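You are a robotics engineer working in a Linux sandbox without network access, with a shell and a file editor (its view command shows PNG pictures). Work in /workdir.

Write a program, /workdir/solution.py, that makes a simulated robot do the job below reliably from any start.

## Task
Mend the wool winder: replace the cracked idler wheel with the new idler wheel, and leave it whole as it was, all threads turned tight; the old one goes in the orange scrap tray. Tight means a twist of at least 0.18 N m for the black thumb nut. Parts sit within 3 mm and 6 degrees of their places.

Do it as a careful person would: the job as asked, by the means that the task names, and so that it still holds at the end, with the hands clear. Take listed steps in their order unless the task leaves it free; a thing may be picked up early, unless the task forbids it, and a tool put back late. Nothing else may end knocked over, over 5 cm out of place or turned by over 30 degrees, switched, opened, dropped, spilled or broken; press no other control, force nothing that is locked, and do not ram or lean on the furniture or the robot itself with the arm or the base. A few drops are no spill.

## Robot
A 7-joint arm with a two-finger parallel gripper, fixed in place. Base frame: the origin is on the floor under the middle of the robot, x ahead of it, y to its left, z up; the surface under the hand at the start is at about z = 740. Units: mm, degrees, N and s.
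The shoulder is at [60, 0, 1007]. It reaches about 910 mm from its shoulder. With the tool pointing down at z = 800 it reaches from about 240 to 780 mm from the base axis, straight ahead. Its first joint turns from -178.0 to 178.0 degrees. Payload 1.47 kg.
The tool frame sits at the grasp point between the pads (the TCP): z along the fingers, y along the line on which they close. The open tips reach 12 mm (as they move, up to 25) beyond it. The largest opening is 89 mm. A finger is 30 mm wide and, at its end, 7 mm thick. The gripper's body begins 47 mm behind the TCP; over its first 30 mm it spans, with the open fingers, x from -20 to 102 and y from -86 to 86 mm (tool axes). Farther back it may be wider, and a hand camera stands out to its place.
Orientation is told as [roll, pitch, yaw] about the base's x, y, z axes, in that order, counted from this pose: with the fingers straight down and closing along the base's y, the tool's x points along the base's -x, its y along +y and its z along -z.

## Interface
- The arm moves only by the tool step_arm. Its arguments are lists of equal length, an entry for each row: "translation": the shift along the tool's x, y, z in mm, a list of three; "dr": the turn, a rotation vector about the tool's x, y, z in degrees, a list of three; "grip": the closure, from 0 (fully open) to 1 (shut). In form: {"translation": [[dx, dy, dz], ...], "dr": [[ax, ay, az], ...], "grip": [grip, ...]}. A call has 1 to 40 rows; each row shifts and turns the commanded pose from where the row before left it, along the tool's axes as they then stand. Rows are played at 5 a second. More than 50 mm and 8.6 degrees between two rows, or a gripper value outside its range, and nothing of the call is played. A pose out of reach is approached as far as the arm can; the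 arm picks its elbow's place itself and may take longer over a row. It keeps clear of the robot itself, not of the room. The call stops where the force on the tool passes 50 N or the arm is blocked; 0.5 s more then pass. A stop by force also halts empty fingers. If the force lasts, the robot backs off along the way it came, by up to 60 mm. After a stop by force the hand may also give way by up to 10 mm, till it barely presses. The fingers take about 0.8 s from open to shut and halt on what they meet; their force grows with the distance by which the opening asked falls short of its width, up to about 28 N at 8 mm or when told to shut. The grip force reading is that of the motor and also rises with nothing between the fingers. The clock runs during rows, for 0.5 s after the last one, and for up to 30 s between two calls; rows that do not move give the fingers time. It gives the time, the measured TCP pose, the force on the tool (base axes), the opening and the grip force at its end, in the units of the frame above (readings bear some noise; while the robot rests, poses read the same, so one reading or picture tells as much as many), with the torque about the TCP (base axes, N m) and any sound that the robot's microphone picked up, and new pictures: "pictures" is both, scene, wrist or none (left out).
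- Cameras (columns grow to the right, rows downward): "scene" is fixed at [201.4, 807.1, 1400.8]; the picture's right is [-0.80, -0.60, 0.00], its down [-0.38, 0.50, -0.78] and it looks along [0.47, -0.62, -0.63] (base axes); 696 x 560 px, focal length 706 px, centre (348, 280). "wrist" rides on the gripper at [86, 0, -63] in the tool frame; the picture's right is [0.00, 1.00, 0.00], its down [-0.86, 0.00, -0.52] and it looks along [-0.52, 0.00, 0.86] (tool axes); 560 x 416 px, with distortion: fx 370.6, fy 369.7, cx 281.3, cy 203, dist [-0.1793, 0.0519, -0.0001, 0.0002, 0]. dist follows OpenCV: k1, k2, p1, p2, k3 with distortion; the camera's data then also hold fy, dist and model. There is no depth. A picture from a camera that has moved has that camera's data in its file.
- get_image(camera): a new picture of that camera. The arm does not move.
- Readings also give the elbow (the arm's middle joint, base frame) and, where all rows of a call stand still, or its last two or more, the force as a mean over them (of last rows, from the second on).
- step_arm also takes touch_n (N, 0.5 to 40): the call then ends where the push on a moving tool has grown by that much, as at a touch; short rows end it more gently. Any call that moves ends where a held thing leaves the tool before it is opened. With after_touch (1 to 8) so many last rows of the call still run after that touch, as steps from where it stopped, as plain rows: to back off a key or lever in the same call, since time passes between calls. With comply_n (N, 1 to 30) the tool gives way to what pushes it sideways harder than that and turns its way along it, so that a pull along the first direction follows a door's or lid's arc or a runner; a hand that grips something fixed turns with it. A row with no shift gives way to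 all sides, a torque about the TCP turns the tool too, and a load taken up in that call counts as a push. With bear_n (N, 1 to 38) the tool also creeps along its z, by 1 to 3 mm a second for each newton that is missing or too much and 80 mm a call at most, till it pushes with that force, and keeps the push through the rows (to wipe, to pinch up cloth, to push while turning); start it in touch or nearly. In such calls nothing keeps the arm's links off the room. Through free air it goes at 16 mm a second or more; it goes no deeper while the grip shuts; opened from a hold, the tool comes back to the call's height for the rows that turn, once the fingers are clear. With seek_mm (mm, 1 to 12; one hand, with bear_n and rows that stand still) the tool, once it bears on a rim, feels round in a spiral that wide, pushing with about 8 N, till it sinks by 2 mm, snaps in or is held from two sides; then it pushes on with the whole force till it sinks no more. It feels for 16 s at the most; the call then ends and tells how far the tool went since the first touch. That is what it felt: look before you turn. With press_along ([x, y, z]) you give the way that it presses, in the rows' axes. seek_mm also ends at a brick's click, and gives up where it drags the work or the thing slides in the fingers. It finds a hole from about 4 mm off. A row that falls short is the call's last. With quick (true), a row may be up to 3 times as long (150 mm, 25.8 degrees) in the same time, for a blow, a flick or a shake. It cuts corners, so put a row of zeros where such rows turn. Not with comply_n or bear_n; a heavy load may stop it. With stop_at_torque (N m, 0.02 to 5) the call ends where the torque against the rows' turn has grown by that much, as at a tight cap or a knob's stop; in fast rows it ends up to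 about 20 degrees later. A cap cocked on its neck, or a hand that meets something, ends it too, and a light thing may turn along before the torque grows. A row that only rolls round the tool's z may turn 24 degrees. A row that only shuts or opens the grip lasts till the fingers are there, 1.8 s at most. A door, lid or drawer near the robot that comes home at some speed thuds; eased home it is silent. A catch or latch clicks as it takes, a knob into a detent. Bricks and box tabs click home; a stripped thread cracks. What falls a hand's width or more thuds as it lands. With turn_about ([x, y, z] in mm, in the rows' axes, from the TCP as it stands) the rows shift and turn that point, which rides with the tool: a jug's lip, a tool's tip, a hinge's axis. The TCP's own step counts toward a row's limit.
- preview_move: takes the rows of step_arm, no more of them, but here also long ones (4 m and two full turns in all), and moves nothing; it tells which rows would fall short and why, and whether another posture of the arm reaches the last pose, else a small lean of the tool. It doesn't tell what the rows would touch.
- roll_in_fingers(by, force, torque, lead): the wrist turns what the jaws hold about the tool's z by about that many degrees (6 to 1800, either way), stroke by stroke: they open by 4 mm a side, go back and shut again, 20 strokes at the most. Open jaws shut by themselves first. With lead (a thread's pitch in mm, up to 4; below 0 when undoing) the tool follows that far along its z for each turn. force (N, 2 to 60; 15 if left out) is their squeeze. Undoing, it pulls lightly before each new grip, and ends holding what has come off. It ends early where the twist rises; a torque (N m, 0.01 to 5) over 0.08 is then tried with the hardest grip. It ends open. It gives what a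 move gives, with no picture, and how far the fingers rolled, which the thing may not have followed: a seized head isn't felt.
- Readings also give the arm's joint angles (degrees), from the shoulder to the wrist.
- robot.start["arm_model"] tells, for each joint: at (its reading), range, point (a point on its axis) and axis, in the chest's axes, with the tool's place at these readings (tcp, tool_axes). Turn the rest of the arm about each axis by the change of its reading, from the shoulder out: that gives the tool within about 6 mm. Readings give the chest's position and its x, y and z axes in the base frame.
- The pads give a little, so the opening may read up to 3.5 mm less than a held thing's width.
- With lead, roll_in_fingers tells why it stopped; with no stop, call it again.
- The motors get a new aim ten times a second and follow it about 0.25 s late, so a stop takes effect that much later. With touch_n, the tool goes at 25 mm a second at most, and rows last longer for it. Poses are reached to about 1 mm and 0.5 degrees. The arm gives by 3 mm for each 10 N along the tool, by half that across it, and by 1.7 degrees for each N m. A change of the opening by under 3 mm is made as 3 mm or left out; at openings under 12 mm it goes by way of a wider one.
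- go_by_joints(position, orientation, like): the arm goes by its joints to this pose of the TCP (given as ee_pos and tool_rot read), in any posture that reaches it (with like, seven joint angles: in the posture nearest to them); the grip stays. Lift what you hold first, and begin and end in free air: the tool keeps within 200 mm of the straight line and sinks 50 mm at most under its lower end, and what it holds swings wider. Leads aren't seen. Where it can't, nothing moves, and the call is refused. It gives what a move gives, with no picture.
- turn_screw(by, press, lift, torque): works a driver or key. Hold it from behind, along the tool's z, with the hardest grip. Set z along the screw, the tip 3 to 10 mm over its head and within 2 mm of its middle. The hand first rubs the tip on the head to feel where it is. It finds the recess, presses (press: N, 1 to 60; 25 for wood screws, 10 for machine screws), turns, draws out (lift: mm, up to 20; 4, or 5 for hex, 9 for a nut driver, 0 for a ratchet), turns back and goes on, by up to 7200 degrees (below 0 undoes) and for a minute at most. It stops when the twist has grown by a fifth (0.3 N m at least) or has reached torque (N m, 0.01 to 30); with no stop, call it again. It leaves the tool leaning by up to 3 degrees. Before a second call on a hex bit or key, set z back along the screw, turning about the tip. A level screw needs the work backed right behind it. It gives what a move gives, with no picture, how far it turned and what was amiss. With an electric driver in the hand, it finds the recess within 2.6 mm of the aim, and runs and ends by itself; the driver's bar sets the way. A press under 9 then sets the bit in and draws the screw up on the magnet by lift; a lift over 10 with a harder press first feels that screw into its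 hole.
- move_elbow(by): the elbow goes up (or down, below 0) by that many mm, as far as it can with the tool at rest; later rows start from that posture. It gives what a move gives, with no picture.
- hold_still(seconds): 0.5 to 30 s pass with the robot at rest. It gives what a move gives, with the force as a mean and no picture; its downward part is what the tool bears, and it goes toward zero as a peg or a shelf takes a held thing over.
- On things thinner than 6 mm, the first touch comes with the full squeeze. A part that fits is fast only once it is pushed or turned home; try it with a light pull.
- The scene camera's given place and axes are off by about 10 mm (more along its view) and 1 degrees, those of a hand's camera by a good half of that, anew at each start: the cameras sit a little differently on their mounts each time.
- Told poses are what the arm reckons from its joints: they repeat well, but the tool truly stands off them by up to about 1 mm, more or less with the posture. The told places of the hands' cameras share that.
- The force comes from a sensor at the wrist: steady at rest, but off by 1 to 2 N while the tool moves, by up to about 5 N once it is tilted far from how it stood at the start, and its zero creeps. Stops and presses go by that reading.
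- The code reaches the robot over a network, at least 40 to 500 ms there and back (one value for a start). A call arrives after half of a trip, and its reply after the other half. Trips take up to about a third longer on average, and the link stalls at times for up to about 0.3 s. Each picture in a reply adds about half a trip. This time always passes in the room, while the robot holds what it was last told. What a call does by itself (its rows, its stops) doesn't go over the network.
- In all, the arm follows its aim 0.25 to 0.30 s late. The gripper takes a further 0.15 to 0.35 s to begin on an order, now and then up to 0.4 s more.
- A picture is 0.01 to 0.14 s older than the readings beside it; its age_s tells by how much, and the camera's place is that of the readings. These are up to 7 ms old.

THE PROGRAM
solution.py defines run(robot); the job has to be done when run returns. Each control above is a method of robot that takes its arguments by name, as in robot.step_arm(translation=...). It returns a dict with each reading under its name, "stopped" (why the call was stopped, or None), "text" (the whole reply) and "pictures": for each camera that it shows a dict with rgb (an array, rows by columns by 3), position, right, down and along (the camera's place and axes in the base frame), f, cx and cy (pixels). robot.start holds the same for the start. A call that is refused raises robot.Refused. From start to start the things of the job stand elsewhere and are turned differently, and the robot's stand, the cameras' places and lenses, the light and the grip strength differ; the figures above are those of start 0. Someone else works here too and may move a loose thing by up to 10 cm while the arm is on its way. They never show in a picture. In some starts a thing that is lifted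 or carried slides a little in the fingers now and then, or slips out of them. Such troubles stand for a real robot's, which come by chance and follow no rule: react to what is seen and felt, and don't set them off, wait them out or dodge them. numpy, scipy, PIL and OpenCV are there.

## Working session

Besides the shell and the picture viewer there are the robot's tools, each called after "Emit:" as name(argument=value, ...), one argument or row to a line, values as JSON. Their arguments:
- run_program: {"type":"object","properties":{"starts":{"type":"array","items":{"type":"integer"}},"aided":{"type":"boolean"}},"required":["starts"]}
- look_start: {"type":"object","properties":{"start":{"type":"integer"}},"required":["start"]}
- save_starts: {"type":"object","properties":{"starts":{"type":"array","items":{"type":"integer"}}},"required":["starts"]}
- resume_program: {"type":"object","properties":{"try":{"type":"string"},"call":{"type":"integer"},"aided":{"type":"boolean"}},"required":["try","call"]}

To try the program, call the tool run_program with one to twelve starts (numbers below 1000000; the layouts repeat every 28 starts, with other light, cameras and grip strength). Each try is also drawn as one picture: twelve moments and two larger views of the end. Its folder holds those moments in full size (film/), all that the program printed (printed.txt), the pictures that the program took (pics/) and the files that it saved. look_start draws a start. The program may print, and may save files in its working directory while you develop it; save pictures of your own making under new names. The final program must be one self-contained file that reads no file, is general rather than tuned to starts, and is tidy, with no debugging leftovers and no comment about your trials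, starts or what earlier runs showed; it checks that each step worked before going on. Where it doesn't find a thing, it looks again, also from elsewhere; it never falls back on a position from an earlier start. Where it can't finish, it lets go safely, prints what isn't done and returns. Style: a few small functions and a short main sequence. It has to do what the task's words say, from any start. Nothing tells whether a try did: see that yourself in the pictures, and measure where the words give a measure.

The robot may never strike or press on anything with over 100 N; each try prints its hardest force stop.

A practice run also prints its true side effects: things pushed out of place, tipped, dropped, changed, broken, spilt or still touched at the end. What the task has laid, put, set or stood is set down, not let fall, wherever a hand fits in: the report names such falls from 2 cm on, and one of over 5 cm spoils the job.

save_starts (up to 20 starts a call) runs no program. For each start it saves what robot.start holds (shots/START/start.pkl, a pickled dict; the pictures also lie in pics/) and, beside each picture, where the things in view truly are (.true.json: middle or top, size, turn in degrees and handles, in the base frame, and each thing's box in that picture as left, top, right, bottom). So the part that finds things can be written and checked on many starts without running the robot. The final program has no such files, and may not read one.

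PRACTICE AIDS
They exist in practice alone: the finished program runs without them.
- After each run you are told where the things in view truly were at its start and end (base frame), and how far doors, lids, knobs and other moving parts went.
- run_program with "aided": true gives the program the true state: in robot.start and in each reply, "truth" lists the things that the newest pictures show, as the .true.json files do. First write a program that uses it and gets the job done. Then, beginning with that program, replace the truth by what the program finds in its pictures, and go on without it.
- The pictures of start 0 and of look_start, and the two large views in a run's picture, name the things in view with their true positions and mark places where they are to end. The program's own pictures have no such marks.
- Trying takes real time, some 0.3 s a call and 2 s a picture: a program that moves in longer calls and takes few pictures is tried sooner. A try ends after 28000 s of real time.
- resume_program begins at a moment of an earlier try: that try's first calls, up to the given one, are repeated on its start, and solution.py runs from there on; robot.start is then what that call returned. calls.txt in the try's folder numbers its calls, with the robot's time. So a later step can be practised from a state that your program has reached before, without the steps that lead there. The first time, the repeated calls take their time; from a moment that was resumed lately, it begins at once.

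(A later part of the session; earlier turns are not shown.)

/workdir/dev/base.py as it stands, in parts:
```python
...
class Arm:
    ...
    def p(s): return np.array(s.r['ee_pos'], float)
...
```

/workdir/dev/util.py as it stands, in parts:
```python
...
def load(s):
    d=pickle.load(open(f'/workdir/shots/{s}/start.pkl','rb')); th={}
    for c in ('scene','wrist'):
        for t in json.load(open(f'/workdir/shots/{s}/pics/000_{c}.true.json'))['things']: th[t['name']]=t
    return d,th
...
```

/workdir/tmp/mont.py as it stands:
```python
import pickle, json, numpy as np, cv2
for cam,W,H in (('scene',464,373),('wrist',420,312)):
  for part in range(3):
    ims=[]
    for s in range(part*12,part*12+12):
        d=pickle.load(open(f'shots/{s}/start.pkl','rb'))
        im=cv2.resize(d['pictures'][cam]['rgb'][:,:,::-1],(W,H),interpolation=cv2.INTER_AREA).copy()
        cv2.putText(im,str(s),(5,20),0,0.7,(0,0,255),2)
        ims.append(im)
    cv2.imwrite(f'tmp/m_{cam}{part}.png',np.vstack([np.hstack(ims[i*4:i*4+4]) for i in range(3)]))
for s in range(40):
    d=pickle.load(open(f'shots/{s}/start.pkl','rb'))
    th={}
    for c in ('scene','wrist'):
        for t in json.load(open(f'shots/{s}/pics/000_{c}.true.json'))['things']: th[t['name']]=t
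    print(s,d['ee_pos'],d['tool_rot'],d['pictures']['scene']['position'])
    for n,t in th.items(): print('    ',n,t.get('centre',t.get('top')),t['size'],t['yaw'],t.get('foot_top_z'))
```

```bash
cd /workdir && cat src/c_vision.py && cat dev/util.py dev/mont.py tmp/t1.py
```

```text
# ------------------------------------------------------------------ pictures

def ramp(value, low, high):
    return np.clip((value - low) / (high - low), 0, 1)


def balanced(rgb):
    """The picture with its colour cast and exposure evened out on the green table top."""
    rgb = rgb.astype(np.float32) / 255
    hue, sat, val = cv2.split(cv2.cvtColor(rgb, cv2.COLOR_RGB2HSV))
    table = (hue > 70) & (hue < 185) & (sat > 0.1) & (val > 0.25)
    if table.mean() < 0.02:
        return rgb
    table &= val >= np.median(val[table])
    return rgb * (np.array([0.56, 0.66, 0.56]) / np.median(rgb[table], axis=0)).astype(np.float32)


def colour_masks(rgb):
    """For each colour name, how well each pixel matches it, from 0 to 1."""
    hue, sat, val = cv2.split(cv2.cvtColor(cv2.GaussianBlur(rgb, (0, 0), 1.0), cv2.COLOR_RGB2HSV))

    def tint(middle, spread, least):
        return ramp(np.abs(wrapped(hue - middle)), spread + 5, spread - 5) * ramp(sat, 0.7 * least, 1.3 * least)

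    masks = {"green": tint(125, 45, 0.085), "red": tint(-2, 16, 0.25), "orange": tint(26, 14, 0.55),
             "yellow": tint(54, 14, 0.27), "blue": tint(208, 22, 0.2),
             "brown": tint(30, 16, 0.2) * ramp(sat, 0.65, 0.55)}
    masks["plain"] = (1 - masks["green"]) * ramp(sat, 0.32, 0.2)
    masks["pale"] = masks["plain"] * ramp(val, 0.35, 0.55)
    masks["paper"] = (1 - masks["green"]) * ramp(val, 0.15, 0.3)
    masks["black"] = np.maximum(masks["plain"] * ramp(val, 0.7, 0.3), ramp(val, 0.14, 0.08))
    smooth = cv2.GaussianBlur(np.sqrt(rgb), (0, 0), 1.2)
    slope = np.hypot(norm(np.gradient(smooth, axis=0), axis=2), norm(np.gradient(smooth, axis=1), axis=2))
    masks["edge"] = cv2.dilate(ramp(slope, 0.008, 0.025), np.ones((3, 3), np.uint8))
    masks.update({"no " + name: 1 - mask for name, mask in masks.items()})
    return masks


def pixels(image, at):
    """The image's values at these places; zero outside it."""
    at = at.astype(np.float32)
    return cv2.remap(image, at[..., 0], at[..., 1], cv2.INTER_LINEAR)


class View:
    """A picture and its camera; mount is the camera's true pose within its told one."""

    def __init__(self, picture, mount=np.eye(4)):
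        self.told = pose(picture["position"])
        self.told[:3, :3] = Rotation.from_matrix(np.array([picture[k] for k in ("right", "down", "along")]).T).as_matrix()
        self.mount = mount
        self.focus = np.array([picture["f"], picture.get("fy", picture["f"])])
        self.centre = np.array([picture["cx"], picture["cy"]])
        self.bend = picture.get("dist", (0, 0))[:2]
        rgb = balanced(picture["rgb"])
        self.tones, self.masks = np.sqrt(rgb), colour_masks(rgb)
        self.shown = np.pad(np.ones(np.subtract(rgb.shape[:2], 6), np.float32), 3)

    def rays(self, points):
        local = apply(inv(self.told @ self.mount), points)
        return np.clip(local[..., :2] / np.maximum(local[..., 2:], 1e-3), -3, 3)

    def project(self, points):
        rays = self.rays(points)
        square = (rays ** 2).sum(axis=-1, keepdims=True)
        return rays * (1 + self.bend[0] * square + self.bend[1] * square ** 2) * self.focus + self.centre

    def rim(self, points, count=72):
        """Evenly spaced places on a convex solid's silhouette, as weights of its points."""
        rays = self.rays(points).astype(np.float32)
        hull = cv2.convexHull(rays, returnPoints=False)[:, 0]
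        hull = np.r_[hull, hull[0]]
        length = np.r_[0, np.cumsum(norm(np.diff(rays[hull], axis=0), axis=1) + 1e-9)]
        place = np.interp(np.linspace(0, length[-1], count, endpoint=False), length, np.arange(len(hull)))
        corner, share = place.astype(int), place[:, None] % 1
        weights = np.eye(len(points))
        return weights[hull[corner]] * (1 - share) + weights[hull[corner + 1]] * share

    def hide(self, points, margin=2):
        """Leaves out what a convex solid covers."""
        outline = self.project(self.rim(points) @ points).round().astype(np.int32)
        cv2.fillPoly(self.shown, [outline], 0)
        cv2.polylines(self.shown, [outline], True, 0, 2 * margin)

    def share(self, points, colour, unseen=0.3):
        """For each row of points, the share that shows this colour."""
        at = self.project(points)
        shown = pixels(self.shown, at)
        return (pixels(self.masks[colour], at) * shown + unseen * (1 - shown)).mean(axis=-1)

    def edges(self, points, colour, reach):
        """Looks across a solid's silhouette for its edge: the silhouette, the normals, the edge, seen, found."""
        rim = self.rim(points) @ points
        at = self.project(rim)
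        along = np.roll(at, -1, axis=0) - np.roll(at, 1, axis=0)
        normals = along[:, ::-1] * [1, -1] / np.maximum(norm(along, axis=1, keepdims=True), 1e-9)
        normals *= np.sign(((at - at.mean(axis=0)) * normals).sum())
        steps = np.arange(-reach - 3, reach + 3.1, 0.25)
        lines = at[:, None] + steps[:, None] * normals[:, None]
        slope = 4 * norm(gaussian_filter1d(pixels(self.tones, lines), 3, axis=1, order=1), axis=2)[:, 12:-12]
        if colour:
            match = pixels(self.masks[colour], lines)
            slope *= match[:, :-24] * (1 - 0.7 * match[:, 24:])
        best = slope.argmax(axis=1)
        seen = pixels(self.shown, lines[:, 12:-12]).min(axis=1) > 0.5
        found = seen & (slope.max(axis=1) > 0.006) & (best > 0) & (best < slope.shape[1] - 1)
        return rim, normals, at + steps[best + 12, None] * normals, seen, found


def likeness(views, thing, centres, yaw):
    """How much it looks as if the thing stood at each of these centres, from 0 to 1."""
    shares = [np.mean([view.share(centres[:, None] + apply(pose(turn=yaw * UP), points), colour) for view in views],
                      axis=0) for points, colour in thing.marks]
    return np.prod(np.add(shares, 0.02), axis=0) ** (1 / len(shares))


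def search(views, thing, centres, step):
    """The thing's best pose near these centres, which lie a step apart, and its likeness there."""
    yaws, turn = thing.yaws, thing.yaws.step * (len(thing.yaws) > 1)
    for _ in range(3):
        scores = np.array([likeness(views, thing, centres, yaw) for yaw in yaws])
        row, column = np.unravel_index(scores.argmax(), scores.shape)
        centre, yaw = centres[column], yaws[row]
        step, turn = step / 3, turn / 3
        centres = grid(centre, 4.5 * step, step) + (centre[2] - TABLE) * UP
        yaws = np.unique(yaw + turn * np.arange(-3, 4))
    return pose(centre, yaw * UP), scores.max()


def fit(views, thing, guess, spread, reaches=(8, 4, 2.5, 2), mount_spread=None):
    """Fits the thing's outlines to the edges in the views; gives its pose and the share of its outline that fits.

    spread tells how far it may lie from the guess, along and about the guess's axes. With mount_spread
    the camera's mount is fitted too, and left in the views.
    """
    spreads = np.r_[spread, np.zeros(6) if mount_spread is None else mount_spread]
    free = np.flatnonzero(spreads)
    mounts = [view.mount for view in views]

    def placed(values):
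        change = np.zeros(12)
        change[free] = values * spreads[free]
        for view, mount in zip(views, mounts):
            view.mount = mount @ pose(change[6:9], change[9:]) if mount_spread else mount
        return guess @ pose(change[:3], change[3:6])

    def misses(values):
        move = placed(values) @ inv(current)
        return np.concatenate([((view.project(apply(move, rim[found])) - edge[found]) * normals[found]).sum(axis=1)
                               for view, (rim, normals, edge, _, found) in sightings] + [values])

    values = np.zeros(len(free))
    for reach in reaches:
        current = placed(values)
        sightings = [(view, view.edges(apply(current, points), colour, reach))
                     for view in views for points, colour in thing.outlines]
        values = least_squares(misses, values, loss="cauchy", f_scale=reach / 4, max_nfev=12).x
    fitting = (np.abs(misses(values)[:-len(free)]) < 1.2).sum()
    return placed(values), fitting / max(sum(edges[3].sum() for _, edges in sightings), 40)


import pickle, json, numpy as np, cv2
def load(s):
    d=pickle.load(open(f'/workdir/shots/{s}/start.pkl','rb')); th={}
    for c in ('scene','wrist'):
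        for t in json.load(open(f'/workdir/shots/{s}/pics/000_{c}.true.json'))['things']: th[t['name']]=t
    return d,th
def proj(pic,P):
    M=np.array([pic['right'],pic['down'],pic['along']]); q=(np.asarray(P,float)-pic['position'])@M.T
    x=q[...,:2]/q[...,2:]
    if 'dist' in pic:
        r2=(x**2).sum(-1,keepdims=True); x=x*(1+pic['dist'][0]*r2+pic['dist'][1]*r2**2)
    return x*[pic['f'],pic.get('fy',pic['f'])]+[pic['cx'],pic['cy']]
def frame(c,yaw):
    a=np.radians(yaw); R=np.array([[np.cos(a),-np.sin(a),0],[np.sin(a),np.cos(a),0],[0,0,1]])
    return lambda P: np.asarray(P,float)@R.T+[c[0],c[1],0]
import sys, cv2, numpy as np
out, cols, scale = sys.argv[1], int(sys.argv[2]), float(sys.argv[3])
ims=[]
for f in sys.argv[4:]:
    im=cv2.imread(f); im=cv2.resize(im,None,fx=scale,fy=scale,interpolation=cv2.INTER_CUBIC if scale>1 else cv2.INTER_AREA)
    cv2.putText(im,'/'.join(f.split('/')[-3:]).replace('/pics','')[:-4],(4,14),0,0.45,(0,0,255),1); ims.append(im)
H=max(i.shape[0] for i in ims); W=max(i.shape[1] for i in ims)
ims=[np.pad(i,((0,H-i.shape[0]),(0,W-i.shape[1]),(0,0))) for i in ims]
while len(ims)%cols: ims.append(np.zeros_like(ims[0]))
cv2.imwrite(out,np.vstack([np.hstack(ims[i:i+cols]) for i in range(0,len(ims),cols)]))
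import sys,time; sys.path.insert(0,'dev')
import util
exec(open('src/a_geometry.py').read()+open('src/b_things.py').read()+open('src/c_vision.py').read())
np.set_printoptions(precision=1,suppress=True,linewidth=170)
out={}
for s in range(40):
    d,th=util.load(s); t0=time.time(); v=View(d['pictures']['scene'])
    W,sw=search([v],WINDER,grid((60,0),900,20),20)
    Lf,sl=search([v],LEAFLET,grid(W[:3,3],450,24),24)
    v.hide(apply(Lf,BOARD))
    T,st=search([v],TRAY,grid(W[:3,3],600,20),20)
    N,sn=search([v],NEW_WHEEL,grid(W[:3,3],600,8)+4*UP,8)
    D,sd=search([v],DISH,grid(N[:3,3],100,10),10)
    b=th['wool winder base']; e=W[:2,3]-b['centre'][:2]; l=th.get('winder leaflet')
    loc=inv(W)@Lf
    print(s,'W %.2f'%sw,e,'%.0f'%wrapped(bearing(W[:,0])-b['yaw']),'T %.2f'%st,T[:2,3]-th['orange scrap tray inside']['top'][:2]-e,'%.0f'%((bearing(T[:,0])-th['orange scrap tray inside']['yaw']+90)%180-90),'N %.2f'%sn,N[:2,3]-th['new idler wheel']['centre'][:2]-e,'D %.2f'%sd,'L %.2f'%sl,loc[:2,3].round(),'%.0f'%bearing(loc[:,0]),(Lf[:2,3]-l['centre'][:2]-e,round(wrapped(bearing(Lf[:,0])-l['yaw']))) if l else '','%.1fs'%(time.time()-t0))
    out[s]=(Lf[:2,3]-e,bearing(Lf[:,0]))
import pickle; pickle.dump(out,open('tmp/leaf.pkl','wb'))
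```

```bash
cd /workdir && cat dev/base.py dev/common.py && cat tmp/shape.py
```

```text
import numpy as np, cv2, pickle
from scipy.spatial.transform import Rotation as Rot
DOWN = np.diag([-1.0, 1.0, -1.0])
def rot_of(rpy): return Rot.from_euler('xyz', rpy, degrees=True).as_matrix() @ DOWN
def rpy_of(R): return Rot.from_matrix(R @ DOWN).as_euler('xyz', degrees=True)
def yawR(y, pitch=0): return rot_of([0, pitch, y])
class Arm:
    def __init__(s, robot):
        s.robot = robot; s.r = robot.start; s.grip = 0.0; s.log = []; s.truth = {}
        s.take(robot.start, 'start')
    def take(s, r, tag=''):
        if 'ee_pos' in r: s.r = r
        for t in r.get('truth', []) or []:
            if isinstance(t, dict): s.truth[t['name']] = t
        s.log.append((tag, r))
        print(len(s.log) - 1, tag, '|', ';'.join(l for l in r['text'].split('\n') if not l.startswith(('chest', 'joint', 'elbow', 'truth'))).replace('ee_pos', 'p').replace('tool_rot', 'r').replace('ft_force', 'F').replace('ft_torque', 'T').replace('gripper_force', 'gf').replace('opening', 'o').replace(': ', ':').replace(', ', ' '))
        return r
    def save(s): pickle.dump(s.log, open('log.pkl', 'wb'))
    @property
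    def p(s): return np.array(s.r['ee_pos'], float)
    @property
    def R(s): return rot_of(s.r['tool_rot'])
    def move(s, p=None, R=None, grip=None, step=40, turn=8, hold=0, tag='move', **kw):
        p = s.p if p is None else np.array(p, float); R = s.R if R is None else R
        if grip is not None: s.grip = grip
        rv = Rot.from_matrix(s.R.T @ R).as_rotvec()
        n = int(max(1, np.ceil(np.linalg.norm(p - s.p) / step), np.ceil(np.degrees(np.linalg.norm(rv)) / turn)))
        d = (p - s.p) / n
        tr = [((s.R @ Rot.from_rotvec(rv * i / n).as_matrix()).T @ d).tolist() for i in range(n)] + [[0, 0, 0]] * hold
        dr = [np.degrees(rv / n).tolist()] * n + [[0, 0, 0]] * hold
        return s.take(s.robot.step_arm(translation=tr, dr=dr, grip=[s.grip] * len(tr), **kw), tag)
    def still(s, n=1, grip=None, tag='still', **kw):
        if grip is not None: s.grip = grip
        return s.take(s.robot.step_arm(translation=[[0, 0, 0]] * n, dr=[[0, 0, 0]] * n, grip=[s.grip] * n, **kw), tag)
    def pic(s, cam='wrist', tag='pic'): return s.take(s.robot.get_image(camera=cam), tag)

def G(w): return float(np.clip(1 - w / 89.0, 0, 1))
def ext(w): return float(np.interp(w, [0, 18, 36, 52.8, 70.8, 88.8], [24.6, 25.3, 24.8, 22.5, 18.6, 12.3]))
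W = np.array([675., 313, 0]); yaw = -97.; R = yawR(yaw)
ex = np.array([np.cos(np.radians(yaw)), np.sin(np.radians(yaw)), 0]); ey = np.array([-ex[1], ex[0], 0]); ez = np.array([0, 0, 1.])
L = lambda x, y, z: W + ex * x + ey * y + ez * z
def go(a, p, Rr=R, **k): a.move(p, Rr, hold=1, **k)
def tr(a, *names):
    for n in names:
        t = a.truth.get(n); print('    TRUTH', n, t and (t['centre'], t['yaw'], t['tilt'], t['foot_top_z']))
def down(a, p, name, Rr=R):
    p = np.array(p, float)
    go(a, p + 12 * ez, Rr); a.move(p - 5 * ez, Rr, step=1.5, touch_n=2, tag='touch'); w = a.r['opening']
    a.still(1, grip=G(w + 12), tag='open'); go(a, p + 70 * ez, Rr, pictures='wrist'); tr(a, name)
def tilted(az, tilt):
    return Rot.from_euler('z', az, degrees=True).as_matrix() @ Rot.from_euler('y', -tilt, degrees=True).as_matrix() @ yawR(180)
import sys; sys.path.insert(0,'dev')
from util import *
from scipy.spatial.transform import Rotation as Rot
from scipy.optimize import least_squares
from scipy.ndimage import map_coordinates, gaussian_filter1d
np.set_printoptions(precision=2,suppress=True,linewidth=150)
DOWN=np.diag([-1.,1,-1])
class View:
    def __init__(s,pic,r):
        s.pic=pic; s.R=np.array([pic['right'],pic['down'],pic['along']]).T; s.p=np.array(pic['position']); s.img=np.sqrt(pic['rgb']/255.).astype(np.float32)
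        s.tR=Rot.from_euler('xyz',r['tool_rot'],degrees=True).as_matrix()@DOWN; s.tp=np.array(r['ee_pos']); s.w=r['opening']
    def cam(s,P,m): return ((P-s.p)@s.R-m[:3])@Rot.from_rotvec(np.radians(m[3:6])).as_matrix()
    def project(s,P,m):
        q=s.cam(P,m); x=q[:,:2]/q[:,2:]; r2=(x**2).sum(-1,keepdims=True); k=s.pic['dist']
        return x*(1+k[0]*r2+k[1]*r2**2)*[s.pic['f'],s.pic['fy']]+[s.pic['cx'],s.pic['cy']]
A=(np.arange(72)+.5)*np.pi/36
def solid(prof,box=(0,0),at=(0,0)):
    c,s=np.cos(A),np.sin(A)
    return np.concatenate([np.stack([r*c+box[0]*np.sign(c)+at[0],r*s+box[1]*np.sign(s)+at[1],z+0*c],1) for r,z in prof])
def edges(v,P,m,reach):
    q=v.cam(P,m)
    if q[:,2].min()<20: return None
    x=(q[:,:2]/q[:,2:]).astype(np.float32); h=cv2.convexHull(x,returnPoints=False)[:,0]; h=np.r_[h,h[0]]
    L=np.r_[0,np.cumsum(np.linalg.norm(np.diff(x[h],axis=0),axis=1))]; t=np.linspace(0,L[-1],120,endpoint=False); i=np.searchsorted(L,t,'right')-1; f=((t-L[i])/(L[i+1]-L[i]))[:,None]
    a,b=h[i],h[i+1]; Q=P[a]*(1-f)+P[b]*f; uv=v.project(Q,m); d=np.roll(uv,-1,0)-np.roll(uv,1,0); n=np.stack([d[:,1],-d[:,0]],1); n/=np.linalg.norm(n,axis=1,keepdims=True)
    if ((uv-uv.mean(0))*n).sum()<0: n=-n
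    ts=np.arange(-reach-1,reach+1.01,.25); l=(uv[:,None]+ts[:,None]*n[:,None]).astype(np.float32)
    pr=cv2.remap(v.img,l[...,0],l[...,1],cv2.INTER_LINEAR); g=np.linalg.norm(gaussian_filter1d(pr,3,axis=1,order=1),axis=2)*4; g[:,:4]=0; g[:,-4:]=0
    k=g.argmax(1); ok=(g.max(1)>.02)&(k>4)&(k<len(ts)-5)&(uv[:,0]>8)&(uv[:,0]<552)&(uv[:,1]>8)&(uv[:,1]<408)&(np.abs(q[a,0]/q[a,2])<1)
    ok&=(uv[:,1]<250)|(np.abs(uv[:,0]-283)<v.w*1.35)
    return a[ok],b[ok],f[ok],(uv+ts[k][:,None]*n)[ok],n[ok]
def views(run):
    log=pickle.load(open(f'runs/{run}/log.pkl','rb')); out=[]; last=None
    for t,r in log:
        if 'ee_pos' in r: last=r
        if 'wrist' in r.get('pictures',{}): out.append(View(r['pictures']['wrist'],last))
    return out
def fit(V,model,x0,sig,m=None,reaches=(14,8,4,3,2)):
    x=np.array(x0,float); x0=x.copy(); sig=np.array(sig,float)
    M=lambda x:(x[:6] if m is None else m)
    for reach in reaches:
        S=model(x); E=[(v,j,e) for v in V for j,P in enumerate(S) for e in [edges(v,P,M(x),reach)] if e is not None and len(e[0])]
        def res(x):
            S=model(x); return np.concatenate([((v.project(S[j][a]*(1-f)+S[j][b]*f,M(x))-uv)*n).sum(1) for v,j,(a,b,f,uv,n) in E]+[(x-x0)/sig*.3])
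        r=least_squares(res,x,loss='cauchy',f_scale=reach/5,max_nfev=15); x=r.x
    return x,np.median(np.abs(r.fun)),len(r.fun)
if __name__=='__main__':
    V=views('009_start0')[1:]
    def winder(x):
        F=frame(x[6:8],x[8]); rc,hx,hy,zt,cr,cz,cx,sr,sz,sx,bev=x[9:]
        return [F(solid([(rc,740),(rc,zt-bev),(rc-bev,zt)],(hx-rc,hy-rc))),F(solid([(cr,763),(cr,cz)],at=(cx,0))),F(solid([(sr,763),(sr,sz)],at=(sx,0)))]
    x,e,n=fit(V[:9],winder,[0]*6+[675,313,-97,20,130,56,760,48,777,-74.5,22,773,48.5,1],[5]*3+[1]*3+[3,3,2]+[5,1,1,3,1,3,2,1,3,2,1])
    print(x,e,n); m=x[:6]; np.save('tmp/m0.npy',m)
    def rnd(c): return lambda x:[frame(x[:2],0)(solid([(x[2],c[0]),(x[2],x[3])]))]
    for name,c,r,zt in (('nut',[526,332],14,753),('guard',[537,420],29,748),('tyre',[499,520],26,754),('old',[642,61],26,758)):
        print(name,fit(V,rnd([740 if name!='old' else 744]),c+[r,zt],[2,2,2,3],m,(6,4,3,2)))
    for name,c,r,zt in (('hub',[499,520],17.5,754),('hole',[499,520],5.5,754),('ghole',[537,420],3.6,748),('gtop',[537,420],28.5,748),('oldhub',[642,61],17.5,758),('nhole',[526,332],3.3,753)):
        print(name,fit(V,lambda x:[frame(x[:2],0)(solid([(x[2],x[3])]))],c+[r,zt],[2,2,2,1],m,(4,3,2)))
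    print('cone',fit(V,lambda x:[frame(x[:2],0)(solid([(x[2],740),(x[2],x[3])])),frame(x[:2],0)(solid([(x[4],755),(x[5],x[6]-x[7]),(x[5]-x[7],x[6])]))],[494,234,42,743,20,15,829,3],[2,2,2,2,3,3,1,2],m,(6,4,3,2)))
    print('tray',fit(V,lambda x:[frame(x[:2],x[2])(solid([(x[3]-x[7],740),(x[3],770)],(x[4]-x[3],x[5]-x[3])))],[642,62,-99,12,65,55,0,0],[2,2,2,5,2,2,1,5],m,(6,4,3,2)))
    print('dish',fit(V,lambda x:[frame(x[:2],x[2])(solid([(x[3],740),(x[3],x[6])],(x[4]-x[3],x[5]-x[3])))],[633,583,-91,12,58,52,748],[2,2,2,5,9,9,3],m,(14,6,4,3,2)))
    log=pickle.load(open('runs/009_start0/log.pkl','rb'))
    print({t['name']:t for _,r in log for t in r.get('truth',[]) if 'dish' in t['name']})
    # finger silhouette back-projected on the plane x = +15 and x = -15 of the tool
    ims=[]
    for v in V[-5:][::2]:
        im=cv2.resize((v.img[:,:,::-1]*255).astype(np.uint8),None,fx=2,fy=2,interpolation=cv2.INTER_CUBIC); e=np.interp(v.w,[0,18,36,52.8,70.8,88.8],[24.6,25.3,24.8,22.5,18.6,12.3])
        for sg in (1,-1):
            for (y0,y1,z0,z1,hx),col in (((0,7,0,42,15),(0,0,255)),((7,14,14,50,15),(0,255,255)),((6,26,36,56,15),(255,0,0))):
                B=np.array([[x,sg*(v.w/2+y),e-z] for x in (-hx,hx) for y in (y0,y1) for z in (z0,z1)]); uv=(v.project(B@v.tR.T+v.tp,m)*2+.5).astype(np.int32)
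                cv2.polylines(im,[cv2.convexHull(uv)],True,col,1)
        ims.append(im[480:])
    cv2.imwrite('tmp/a.png',np.vstack(ims))
```

View /workdir/tmp/m_scene0.png

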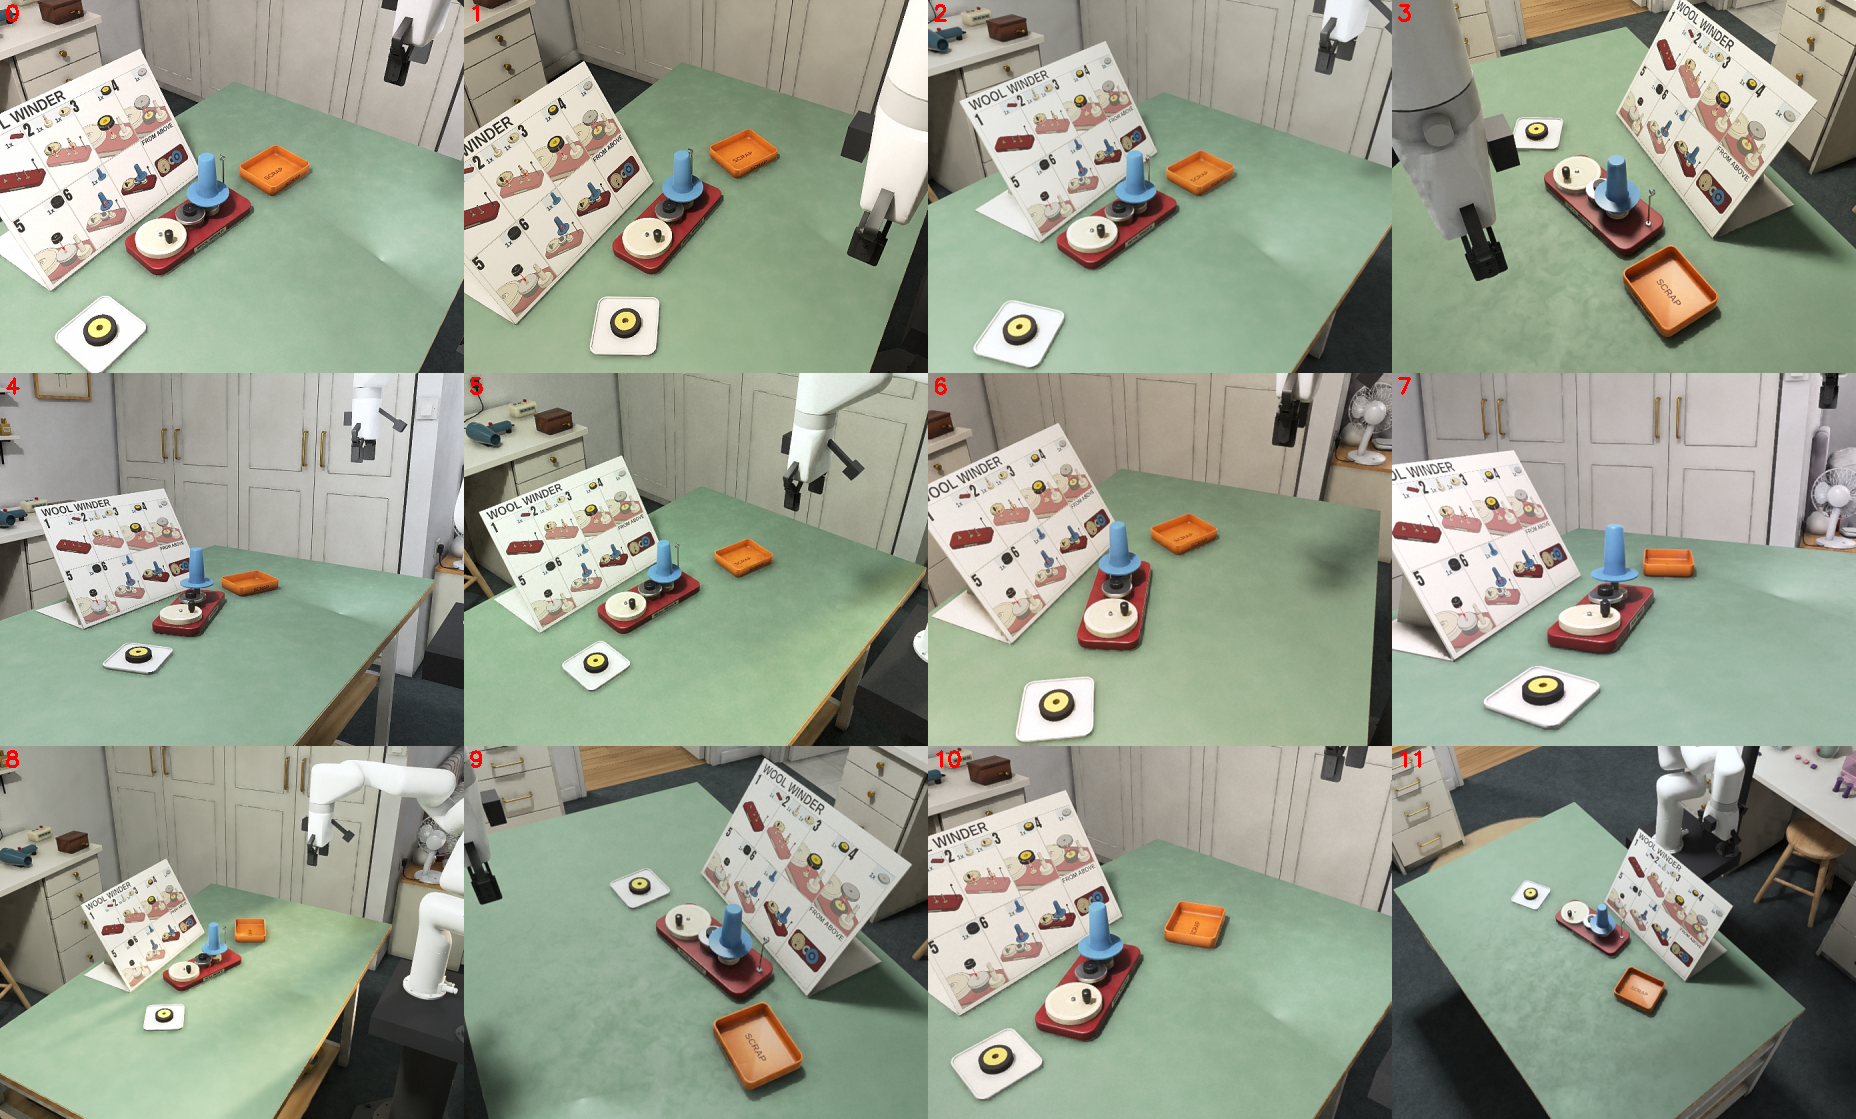

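```bash
cd /workdir && ls runs/009_start0/pics | head -40; cat shots/3/pics/000_scene.true.json | head -c 3000; python3 dev/mont.py tmp/a.png 3 0.9 $(ls runs/009_start0/pics/*wrist.png | head -12)
```

```text
090_wrist.json
090_wrist.png
093_wrist.json
093_wrist.png
096_wrist.json
096_wrist.png
098_wrist.json
098_wrist.png
100_wrist.json
100_wrist.png
102_wrist.json
102_wrist.png
104_wrist.json
104_wrist.png
107_wrist.json
107_wrist.png
109_wrist.json
109_wrist.png
111_wrist.json
111_wrist.png
113_wrist.json
113_wrist.png
115_wrist.json
115_wrist.png
117_wrist.json
117_wrist.png
120_wrist.json
120_wrist.png
122_wrist.json
122_wrist.png
124_wrist.json
124_wrist.png
126_wrist.json
126_wrist.png
129_wrist.json
129_wrist.png
131_wrist.json
131_wrist.png
133_wrist.json
133_wrist.png
{"time_s": 0.0, "things": [{"name": "wool winder base", "centre": [628.0, -5.0, 791.0], "size": [260.0, 112.0, 103.0], "yaw": -75.0, "tilt": 0, "foot_top_z": [740.0, 843.0], "box": [228, 232, 408, 383]}, {"name": "crank wheel", "centre": [608.0, 67.0, 784.0], "size": [96.0, 95.0, 42.0], "yaw": -75.0, "tilt": 0, "foot_top_z": [763.0, 805.0], "box": [242, 235, 314, 291]}, {"name": "cone spindle", "centre": [641.0, -51.0, 795.0], "size": [44.0, 44.0, 64.0], "yaw": -75.0, "tilt": 0, "foot_top_z": [763.0, 827.0], "box": [321, 316, 356, 329]}, {"name": "new idler wheel", "centre": [585.0, 258.0, 751.0], "size": [52.0, 51.0, 14.0], "yaw": -118.0, "tilt": 0, "foot_top_z": [744.0, 758.0], "box": [200, 183, 235, 211]}, {"name": "wheel guard", "centre": [628.0, -5.0, 782.0], "size": [58.0, 58.0, 8.0], "yaw": -75.0, "tilt": 0, "foot_top_z": [778.0, 786.0], "box": [290, 268, 322, 303]}, {"name": "blue winding cone", "centre": [641.0, -51.0, 850.0], "size": [84.0, 80.0, 89.0], "yaw": -75.0, "tilt": 0, "foot_top_z":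 [806.0, 895.0], "box": [303, 232, 372, 320]}, {"name": "black thumb nut", "centre": [628.0, -5.0, 793.0], "size": [28.0, 27.0, 13.0], "yaw": -75.0, "tilt": 0, "foot_top_z": [786.0, 799.0], "box": [302, 269, 320, 287]}, {"name": "cracked idler wheel", "centre": [628.0, -5.0, 770.0], "size": [52.0, 51.0, 14.0], "yaw": -75.0, "tilt": 0, "foot_top_z": [763.0, 777.0], "box": [294, 297, 310, 310]}, {"name": "orange scrap tray inside", "top": [646.0, -238.0, 744.0], "size": [120.0, 100.0], "yaw": -84.0}, {"name": "orange scrap tray", "centre": [646.0, -238.0, 755.0], "size": [130.0, 110.0, 30.0], "yaw": -84.0, "tilt": 0, "foot_top_z": [740.0, 770.0], "box": [346, 368, 489, 506]}]}
```

View /workdir/tmp/a.png

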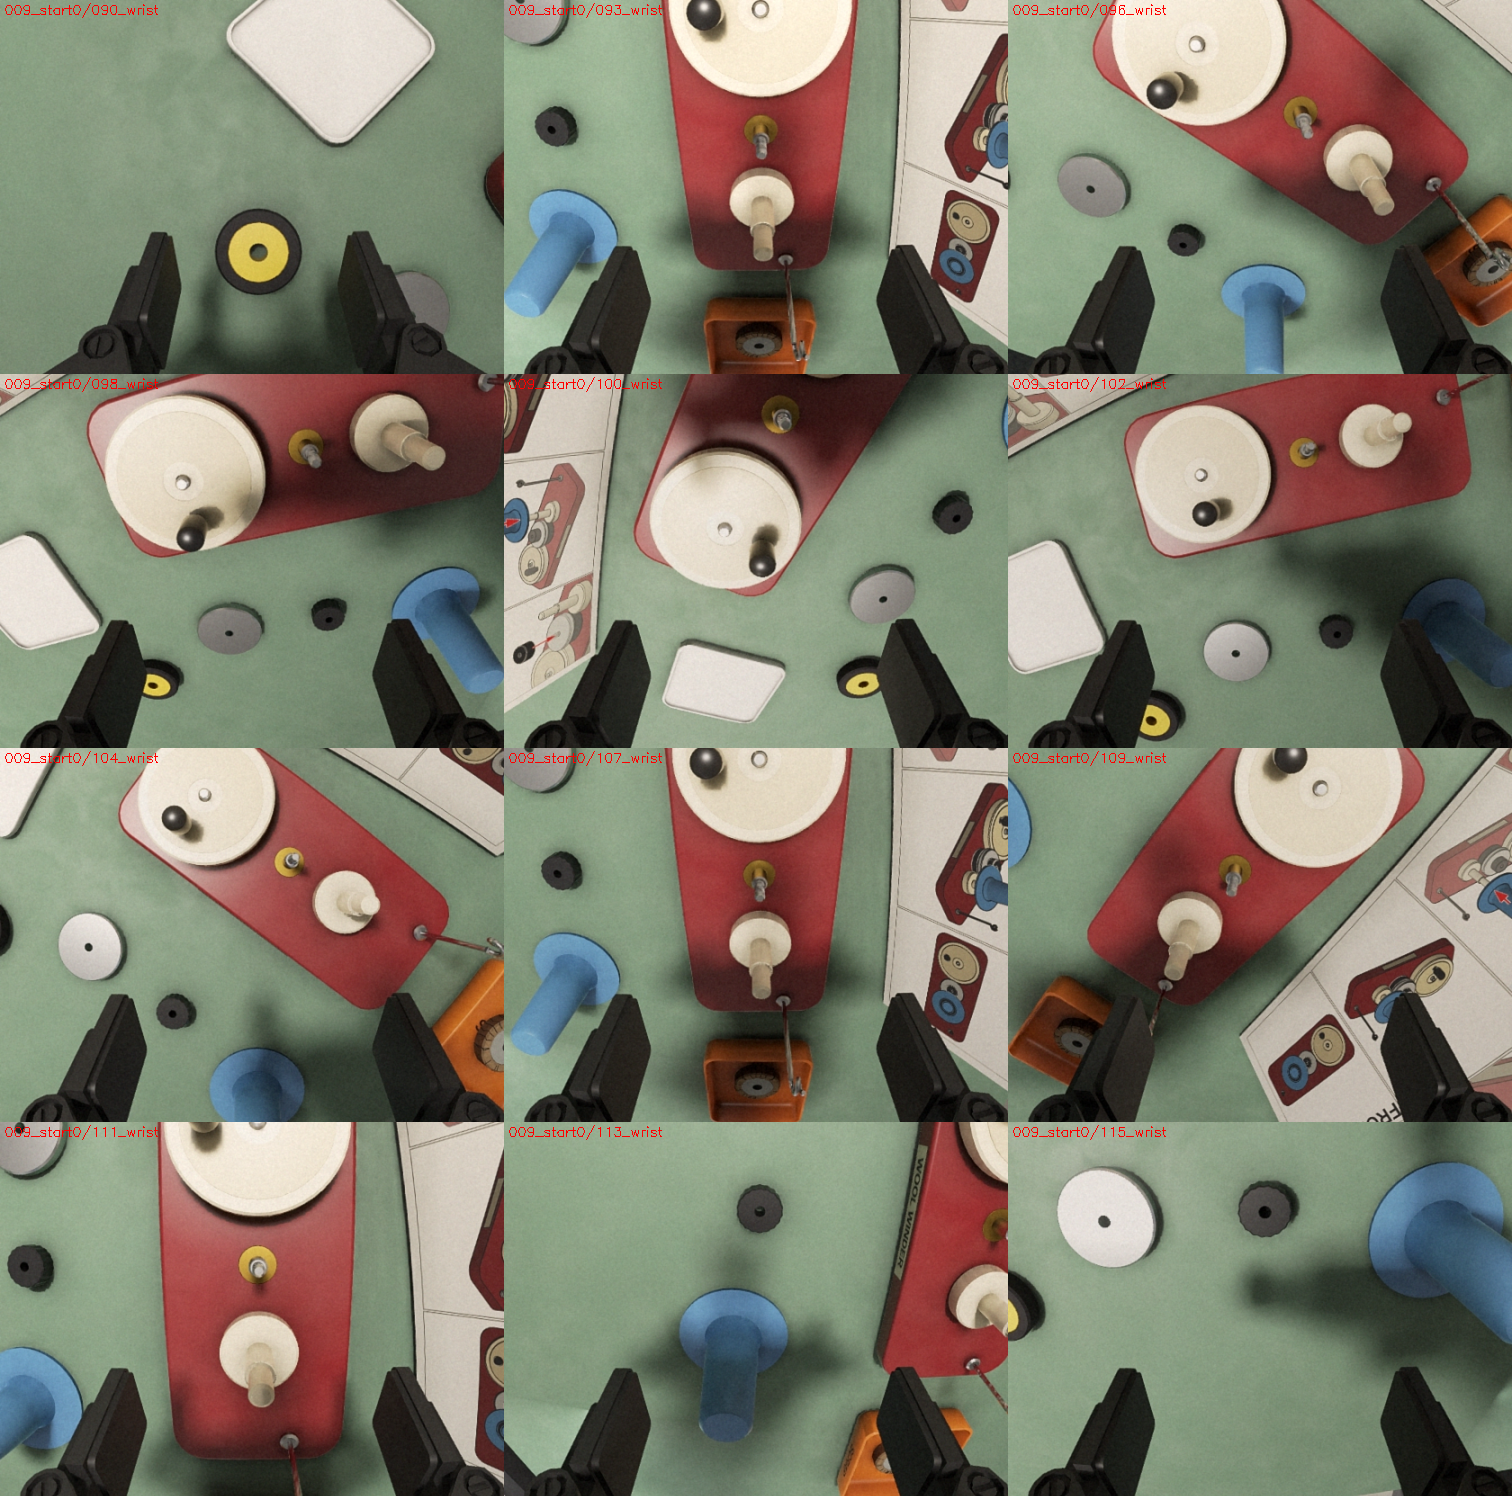

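```bash
cd /workdir && python3 - <<'E'
import sys; sys.path.insert(0,'dev')
import util, numpy as np
np.set_printoptions(precision=0,suppress=True,linewidth=170)
for s in range(28):
    d,th=util.load(s); b=th['wool winder base']; c=np.array(b['centre'][:2]); a=np.radians(b['yaw']); R=np.array([[np.cos(a),-np.sin(a)],[np.sin(a),np.cos(a)]])
    loc=lambda p:(np.array(p[:2])-c)@R
    pol=lambda p:np.array([np.hypot(p[0]-60,p[1]),np.degrees(np.arctan2(p[1],p[0]-60))])
    l=th.get('winder leaflet'); n=th['new idler wheel']['centre']; t=th['orange scrap tray inside']['top']
    J7=d['joint angles'][6]
    print(s,'W',pol(c),'yaw',b['yaw'],'rel',round((b['yaw']-pol(c)[1]+180)%360-180),'N',pol(n),loc(n),'T',pol(t),loc(t),'L',(pol(l['centre']),loc(l['centre']),(l['yaw']-b['yaw']+180)%360-180) if l else None,'tcp',pol(d['ee_pos']),d['ee_pos'][2],d['tool_rot'][2],J7)
print(d.keys()); print(d['arm_model'])
E
```

```text
0 W [690.  27.] yaw -97.0 rel -124 N [817.  46.] [-263.  -76.] T [585.   6.] [253.  -2.] L None tcp [350.  14.] 1086.8 0.0 -142.9
1 W [634.  21.] yaw -92.0 rel -113 N [703.  42.] [-236.  -75.] T [561.  -4.] [272. -21.] L None tcp [428.  61.] 1094.5 0.1 -119.5
2 W [706.  29.] yaw -91.0 rel -120 N [845.  49.] [-294.  -68.] T [605.   8.] [258. -12.] L None tcp [377.  -3.] 1052.9 0.0 -148.2
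3 W [568.  -1.] yaw -75.0 rel -74 N [585.  26.] [-265.   27.] T [632. -22.] [230. -43.] L None tcp [413. -36.] 1061.6 -0.1 143.3
4 W [703.  26.] yaw -71.0 rel -97 N [802.  44.] [-255.   27.] T [617.   6.] [232. -97.] L None tcp [404. -20.] 1102.8 -0.1 154.9
5 W [684.  25.] yaw -97.0 rel -122 N [765.  43.] [-224.  -90.] T [545.  -0.] [301. -38.] L None tcp [349.  22.] 1072.9 0.0 -137.6
6 W [694.  28.] yaw -71.0 rel -99 N [827.  46.] [-259.   53.] T [583.   4.] [ 264. -122.] L None tcp [422.  36.] 1101.5 -0.1 -143.2
7 W [623.   7.] yaw -86.0 rel -93 N [678.  30.] [-261.  -10.] T [654. -22.] [321. -35.] L None tcp [417. -43.] 1102.7 0.0 138.3
8 W [693.  21.] yaw -110.0 rel -131 N [795.  40.] [-232. -121.] T [626.  -3.] [275.  77.] L None tcp [398.  -8.] 1076.3 0.0 -155.0
9 W [682.  25.] yaw -77.0 rel -102 N [780.  43.] [-254.    6.] T [573.   5.] [216. -99.] L None tcp [444.  55.] 1021.0 -0.1 -125.4
10 W [685.  32.] yaw -68.0 rel -100 N [813.  46.] [-211.   70.] T [559.   8.] [ 253. -134.] L None tcp [327.  -1.] 1119.8 -0.2 -135.1
11 W [503.  18.] yaw 104.0 rel 86 N [570. -10.] [-269.  -20.] T [677.  41.] [274. -99.] L (array([407.,  47.]), array([184., 161.]), -13.0) tcp [342.  70.] 1055.3 0.0 -111.6
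12 W [632.  16.] yaw -99.0 rel -115 N [789.  36.] [-289.  -11.] T [591.  -7.] [242.  17.] L None tcp [409.  30.] 1024.7 -0.1 -142.7
13 W [663.  26.] yaw -91.0 rel -117 N [798.  46.] [-286.  -49.] T [550.   1.] [279. -43.] L None tcp [419.  10.] 1042.1 -0.1 -143.7
14 W [620.  28.] yaw 142.0 rel 114 N [773.  12.] [-246.  -25.] T [666.  58.] [318. -97.] L None tcp [505.  71.] 1073.9 0.0 -108.9
15 W [597.  42.] yaw 155.0 rel 113 N [747.  16.] [-324.   55.] T [640.  63.] [218. -92.] L (array([385.,  34.]), array([ 41., 217.]), -19.0) tcp [488.  43.] 1019.1 0.0 -137.4
16 W [689.  24.] yaw -99.0 rel -123 N [791.  50.] [-302. -169.] T [558.   1.] [282. -28.] L None tcp [366.  33.] 1109.6 -0.1 -140.1
17 W [671.  25.] yaw -73.0 rel -98 N [803.  43.] [-261.   58.] T [566.  -3.] [ 282. -133.] L None tcp [398. -13.] 1040.8 0.0 160.6
18 W [622. -52.] yaw 59.0 rel 111 N [688. -73.] [-238.   72.] T [654. -24.] [309. -70.] L (array([380., -54.]), array([ 78., 229.]), -14.0) tcp [340. -72.] 1078.6 0.0 108.0
19 W [609.  33.] yaw 120.0 rel 87 N [831.  17.] [-218. -201.] T [625.  55.] [240.  44.] L None tcp [496.  82.] 1070.6 0.0 -97.8
20 W [549.  15.] yaw 84.0 rel 69 N [631. -12.] [-260. -117.] T [682.  35.] [251.  -2.] L (array([365.,  19.]), array([-47., 179.]), 6.0) tcp [333.  11.] 1067.0 -0.1 -156.4
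21 W [663.  30.] yaw -95.0 rel -125 N [784.  46.] [-235.  -55.] T [546.   1.] [323.  -2.] L None tcp [421. -22.] 1064.3 0.0 154.4
22 W [554.  13.] yaw 92.0 rel 79 N [610. -18.] [-314.  -28.] T [669.  37.] [277.  -7.] L (array([363.,  11.]), array([-46., 186.]), -2.0) tcp [413.  37.] 1058.1 0.0 -142.0
23 W [565.   2.] yaw 104.0 rel 102 N [721. -17.] [-256.  -64.] T [657.  25.] [246. -90.] L (array([360.,  -2.]), array([ 20., 206.]), -14.0) tcp [487. -41.] 1067.3 0.0 139.5
24 W [614.  18.] yaw -69.0 rel -87 N [718.  41.] [-271.   61.] T [585.  -5.] [233. -91.] L None tcp [333.  13.] 1124.4 -0.1 -137.2
25 W [642.  24.] yaw -106.0 rel -130 N [720.  46.] [-221. -152.] T [564.  -1.] [264.  53.] L None tcp [322.  -3.] 1088.7 0.0 130.0
26 W [670.  25.] yaw -73.0 rel -98 N [787.  44.] [-270.   36.] T [546.   3.] [ 221. -135.] L None tcp [454.  60.] 1031.6 0.0 -120.0
27 W [679.  29.] yaw -95.0 rel -124 N [863.  48.] [-316.  -49.] T [557.   7.] [257. -22.] L None tcp [388.  61.] 1113.2 0.0 -119.2
dict_keys(['stopped', 'text', 't', 'ee_pos', 'tool_rot', 'ft_force', 'ft_torque', 'opening', 'gripper_force', 'joint angles', 'elbow', 'chest position', 'chest axes', 'pictures', 'arm_model'])
{'at': [60.45, -16.79, 0.34, 110.15, 0.12, 86.61, -119.21], 'range': [[-175.0, 175.0], [-116.0, 118.0], [-175.0, 175.0], [-3.0, 181.0], [-175.0, 175.0], [-95.0, 178.0], [-175.0, 175.0]], 'point': [[60.0, 0.0, 0.0], [60.0, 0.0, 0.0], [18.3, -73.6, 280.5], [42.8, -29.8, 295.7], [211.9, 272.6, 353.0], [211.9, 272.6, 353.0], [249.0, 339.0, 256.0]], 'axis': [[0.0, 0.0, 1.0], [-0.8699, 0.4932, 0.0], [-0.1425, -0.2513, 0.9574], [-0.8727, 0.4883, -0.0017], [0.4875, 0.8712, -0.0586], [-0.8726, 0.4884, 0.0004], [-0.0001, 0.0006, -1.0]], 'slides': [False, False, False, False, False, False, False], 'tcp': [248.9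, 339.1, 106.2], 'tool_axes': [[-1.0, 0.0005, 0.0001], [0.0005, 1.0, 0.0006], [-0.0001, 0.0006, -1.0]]}
```

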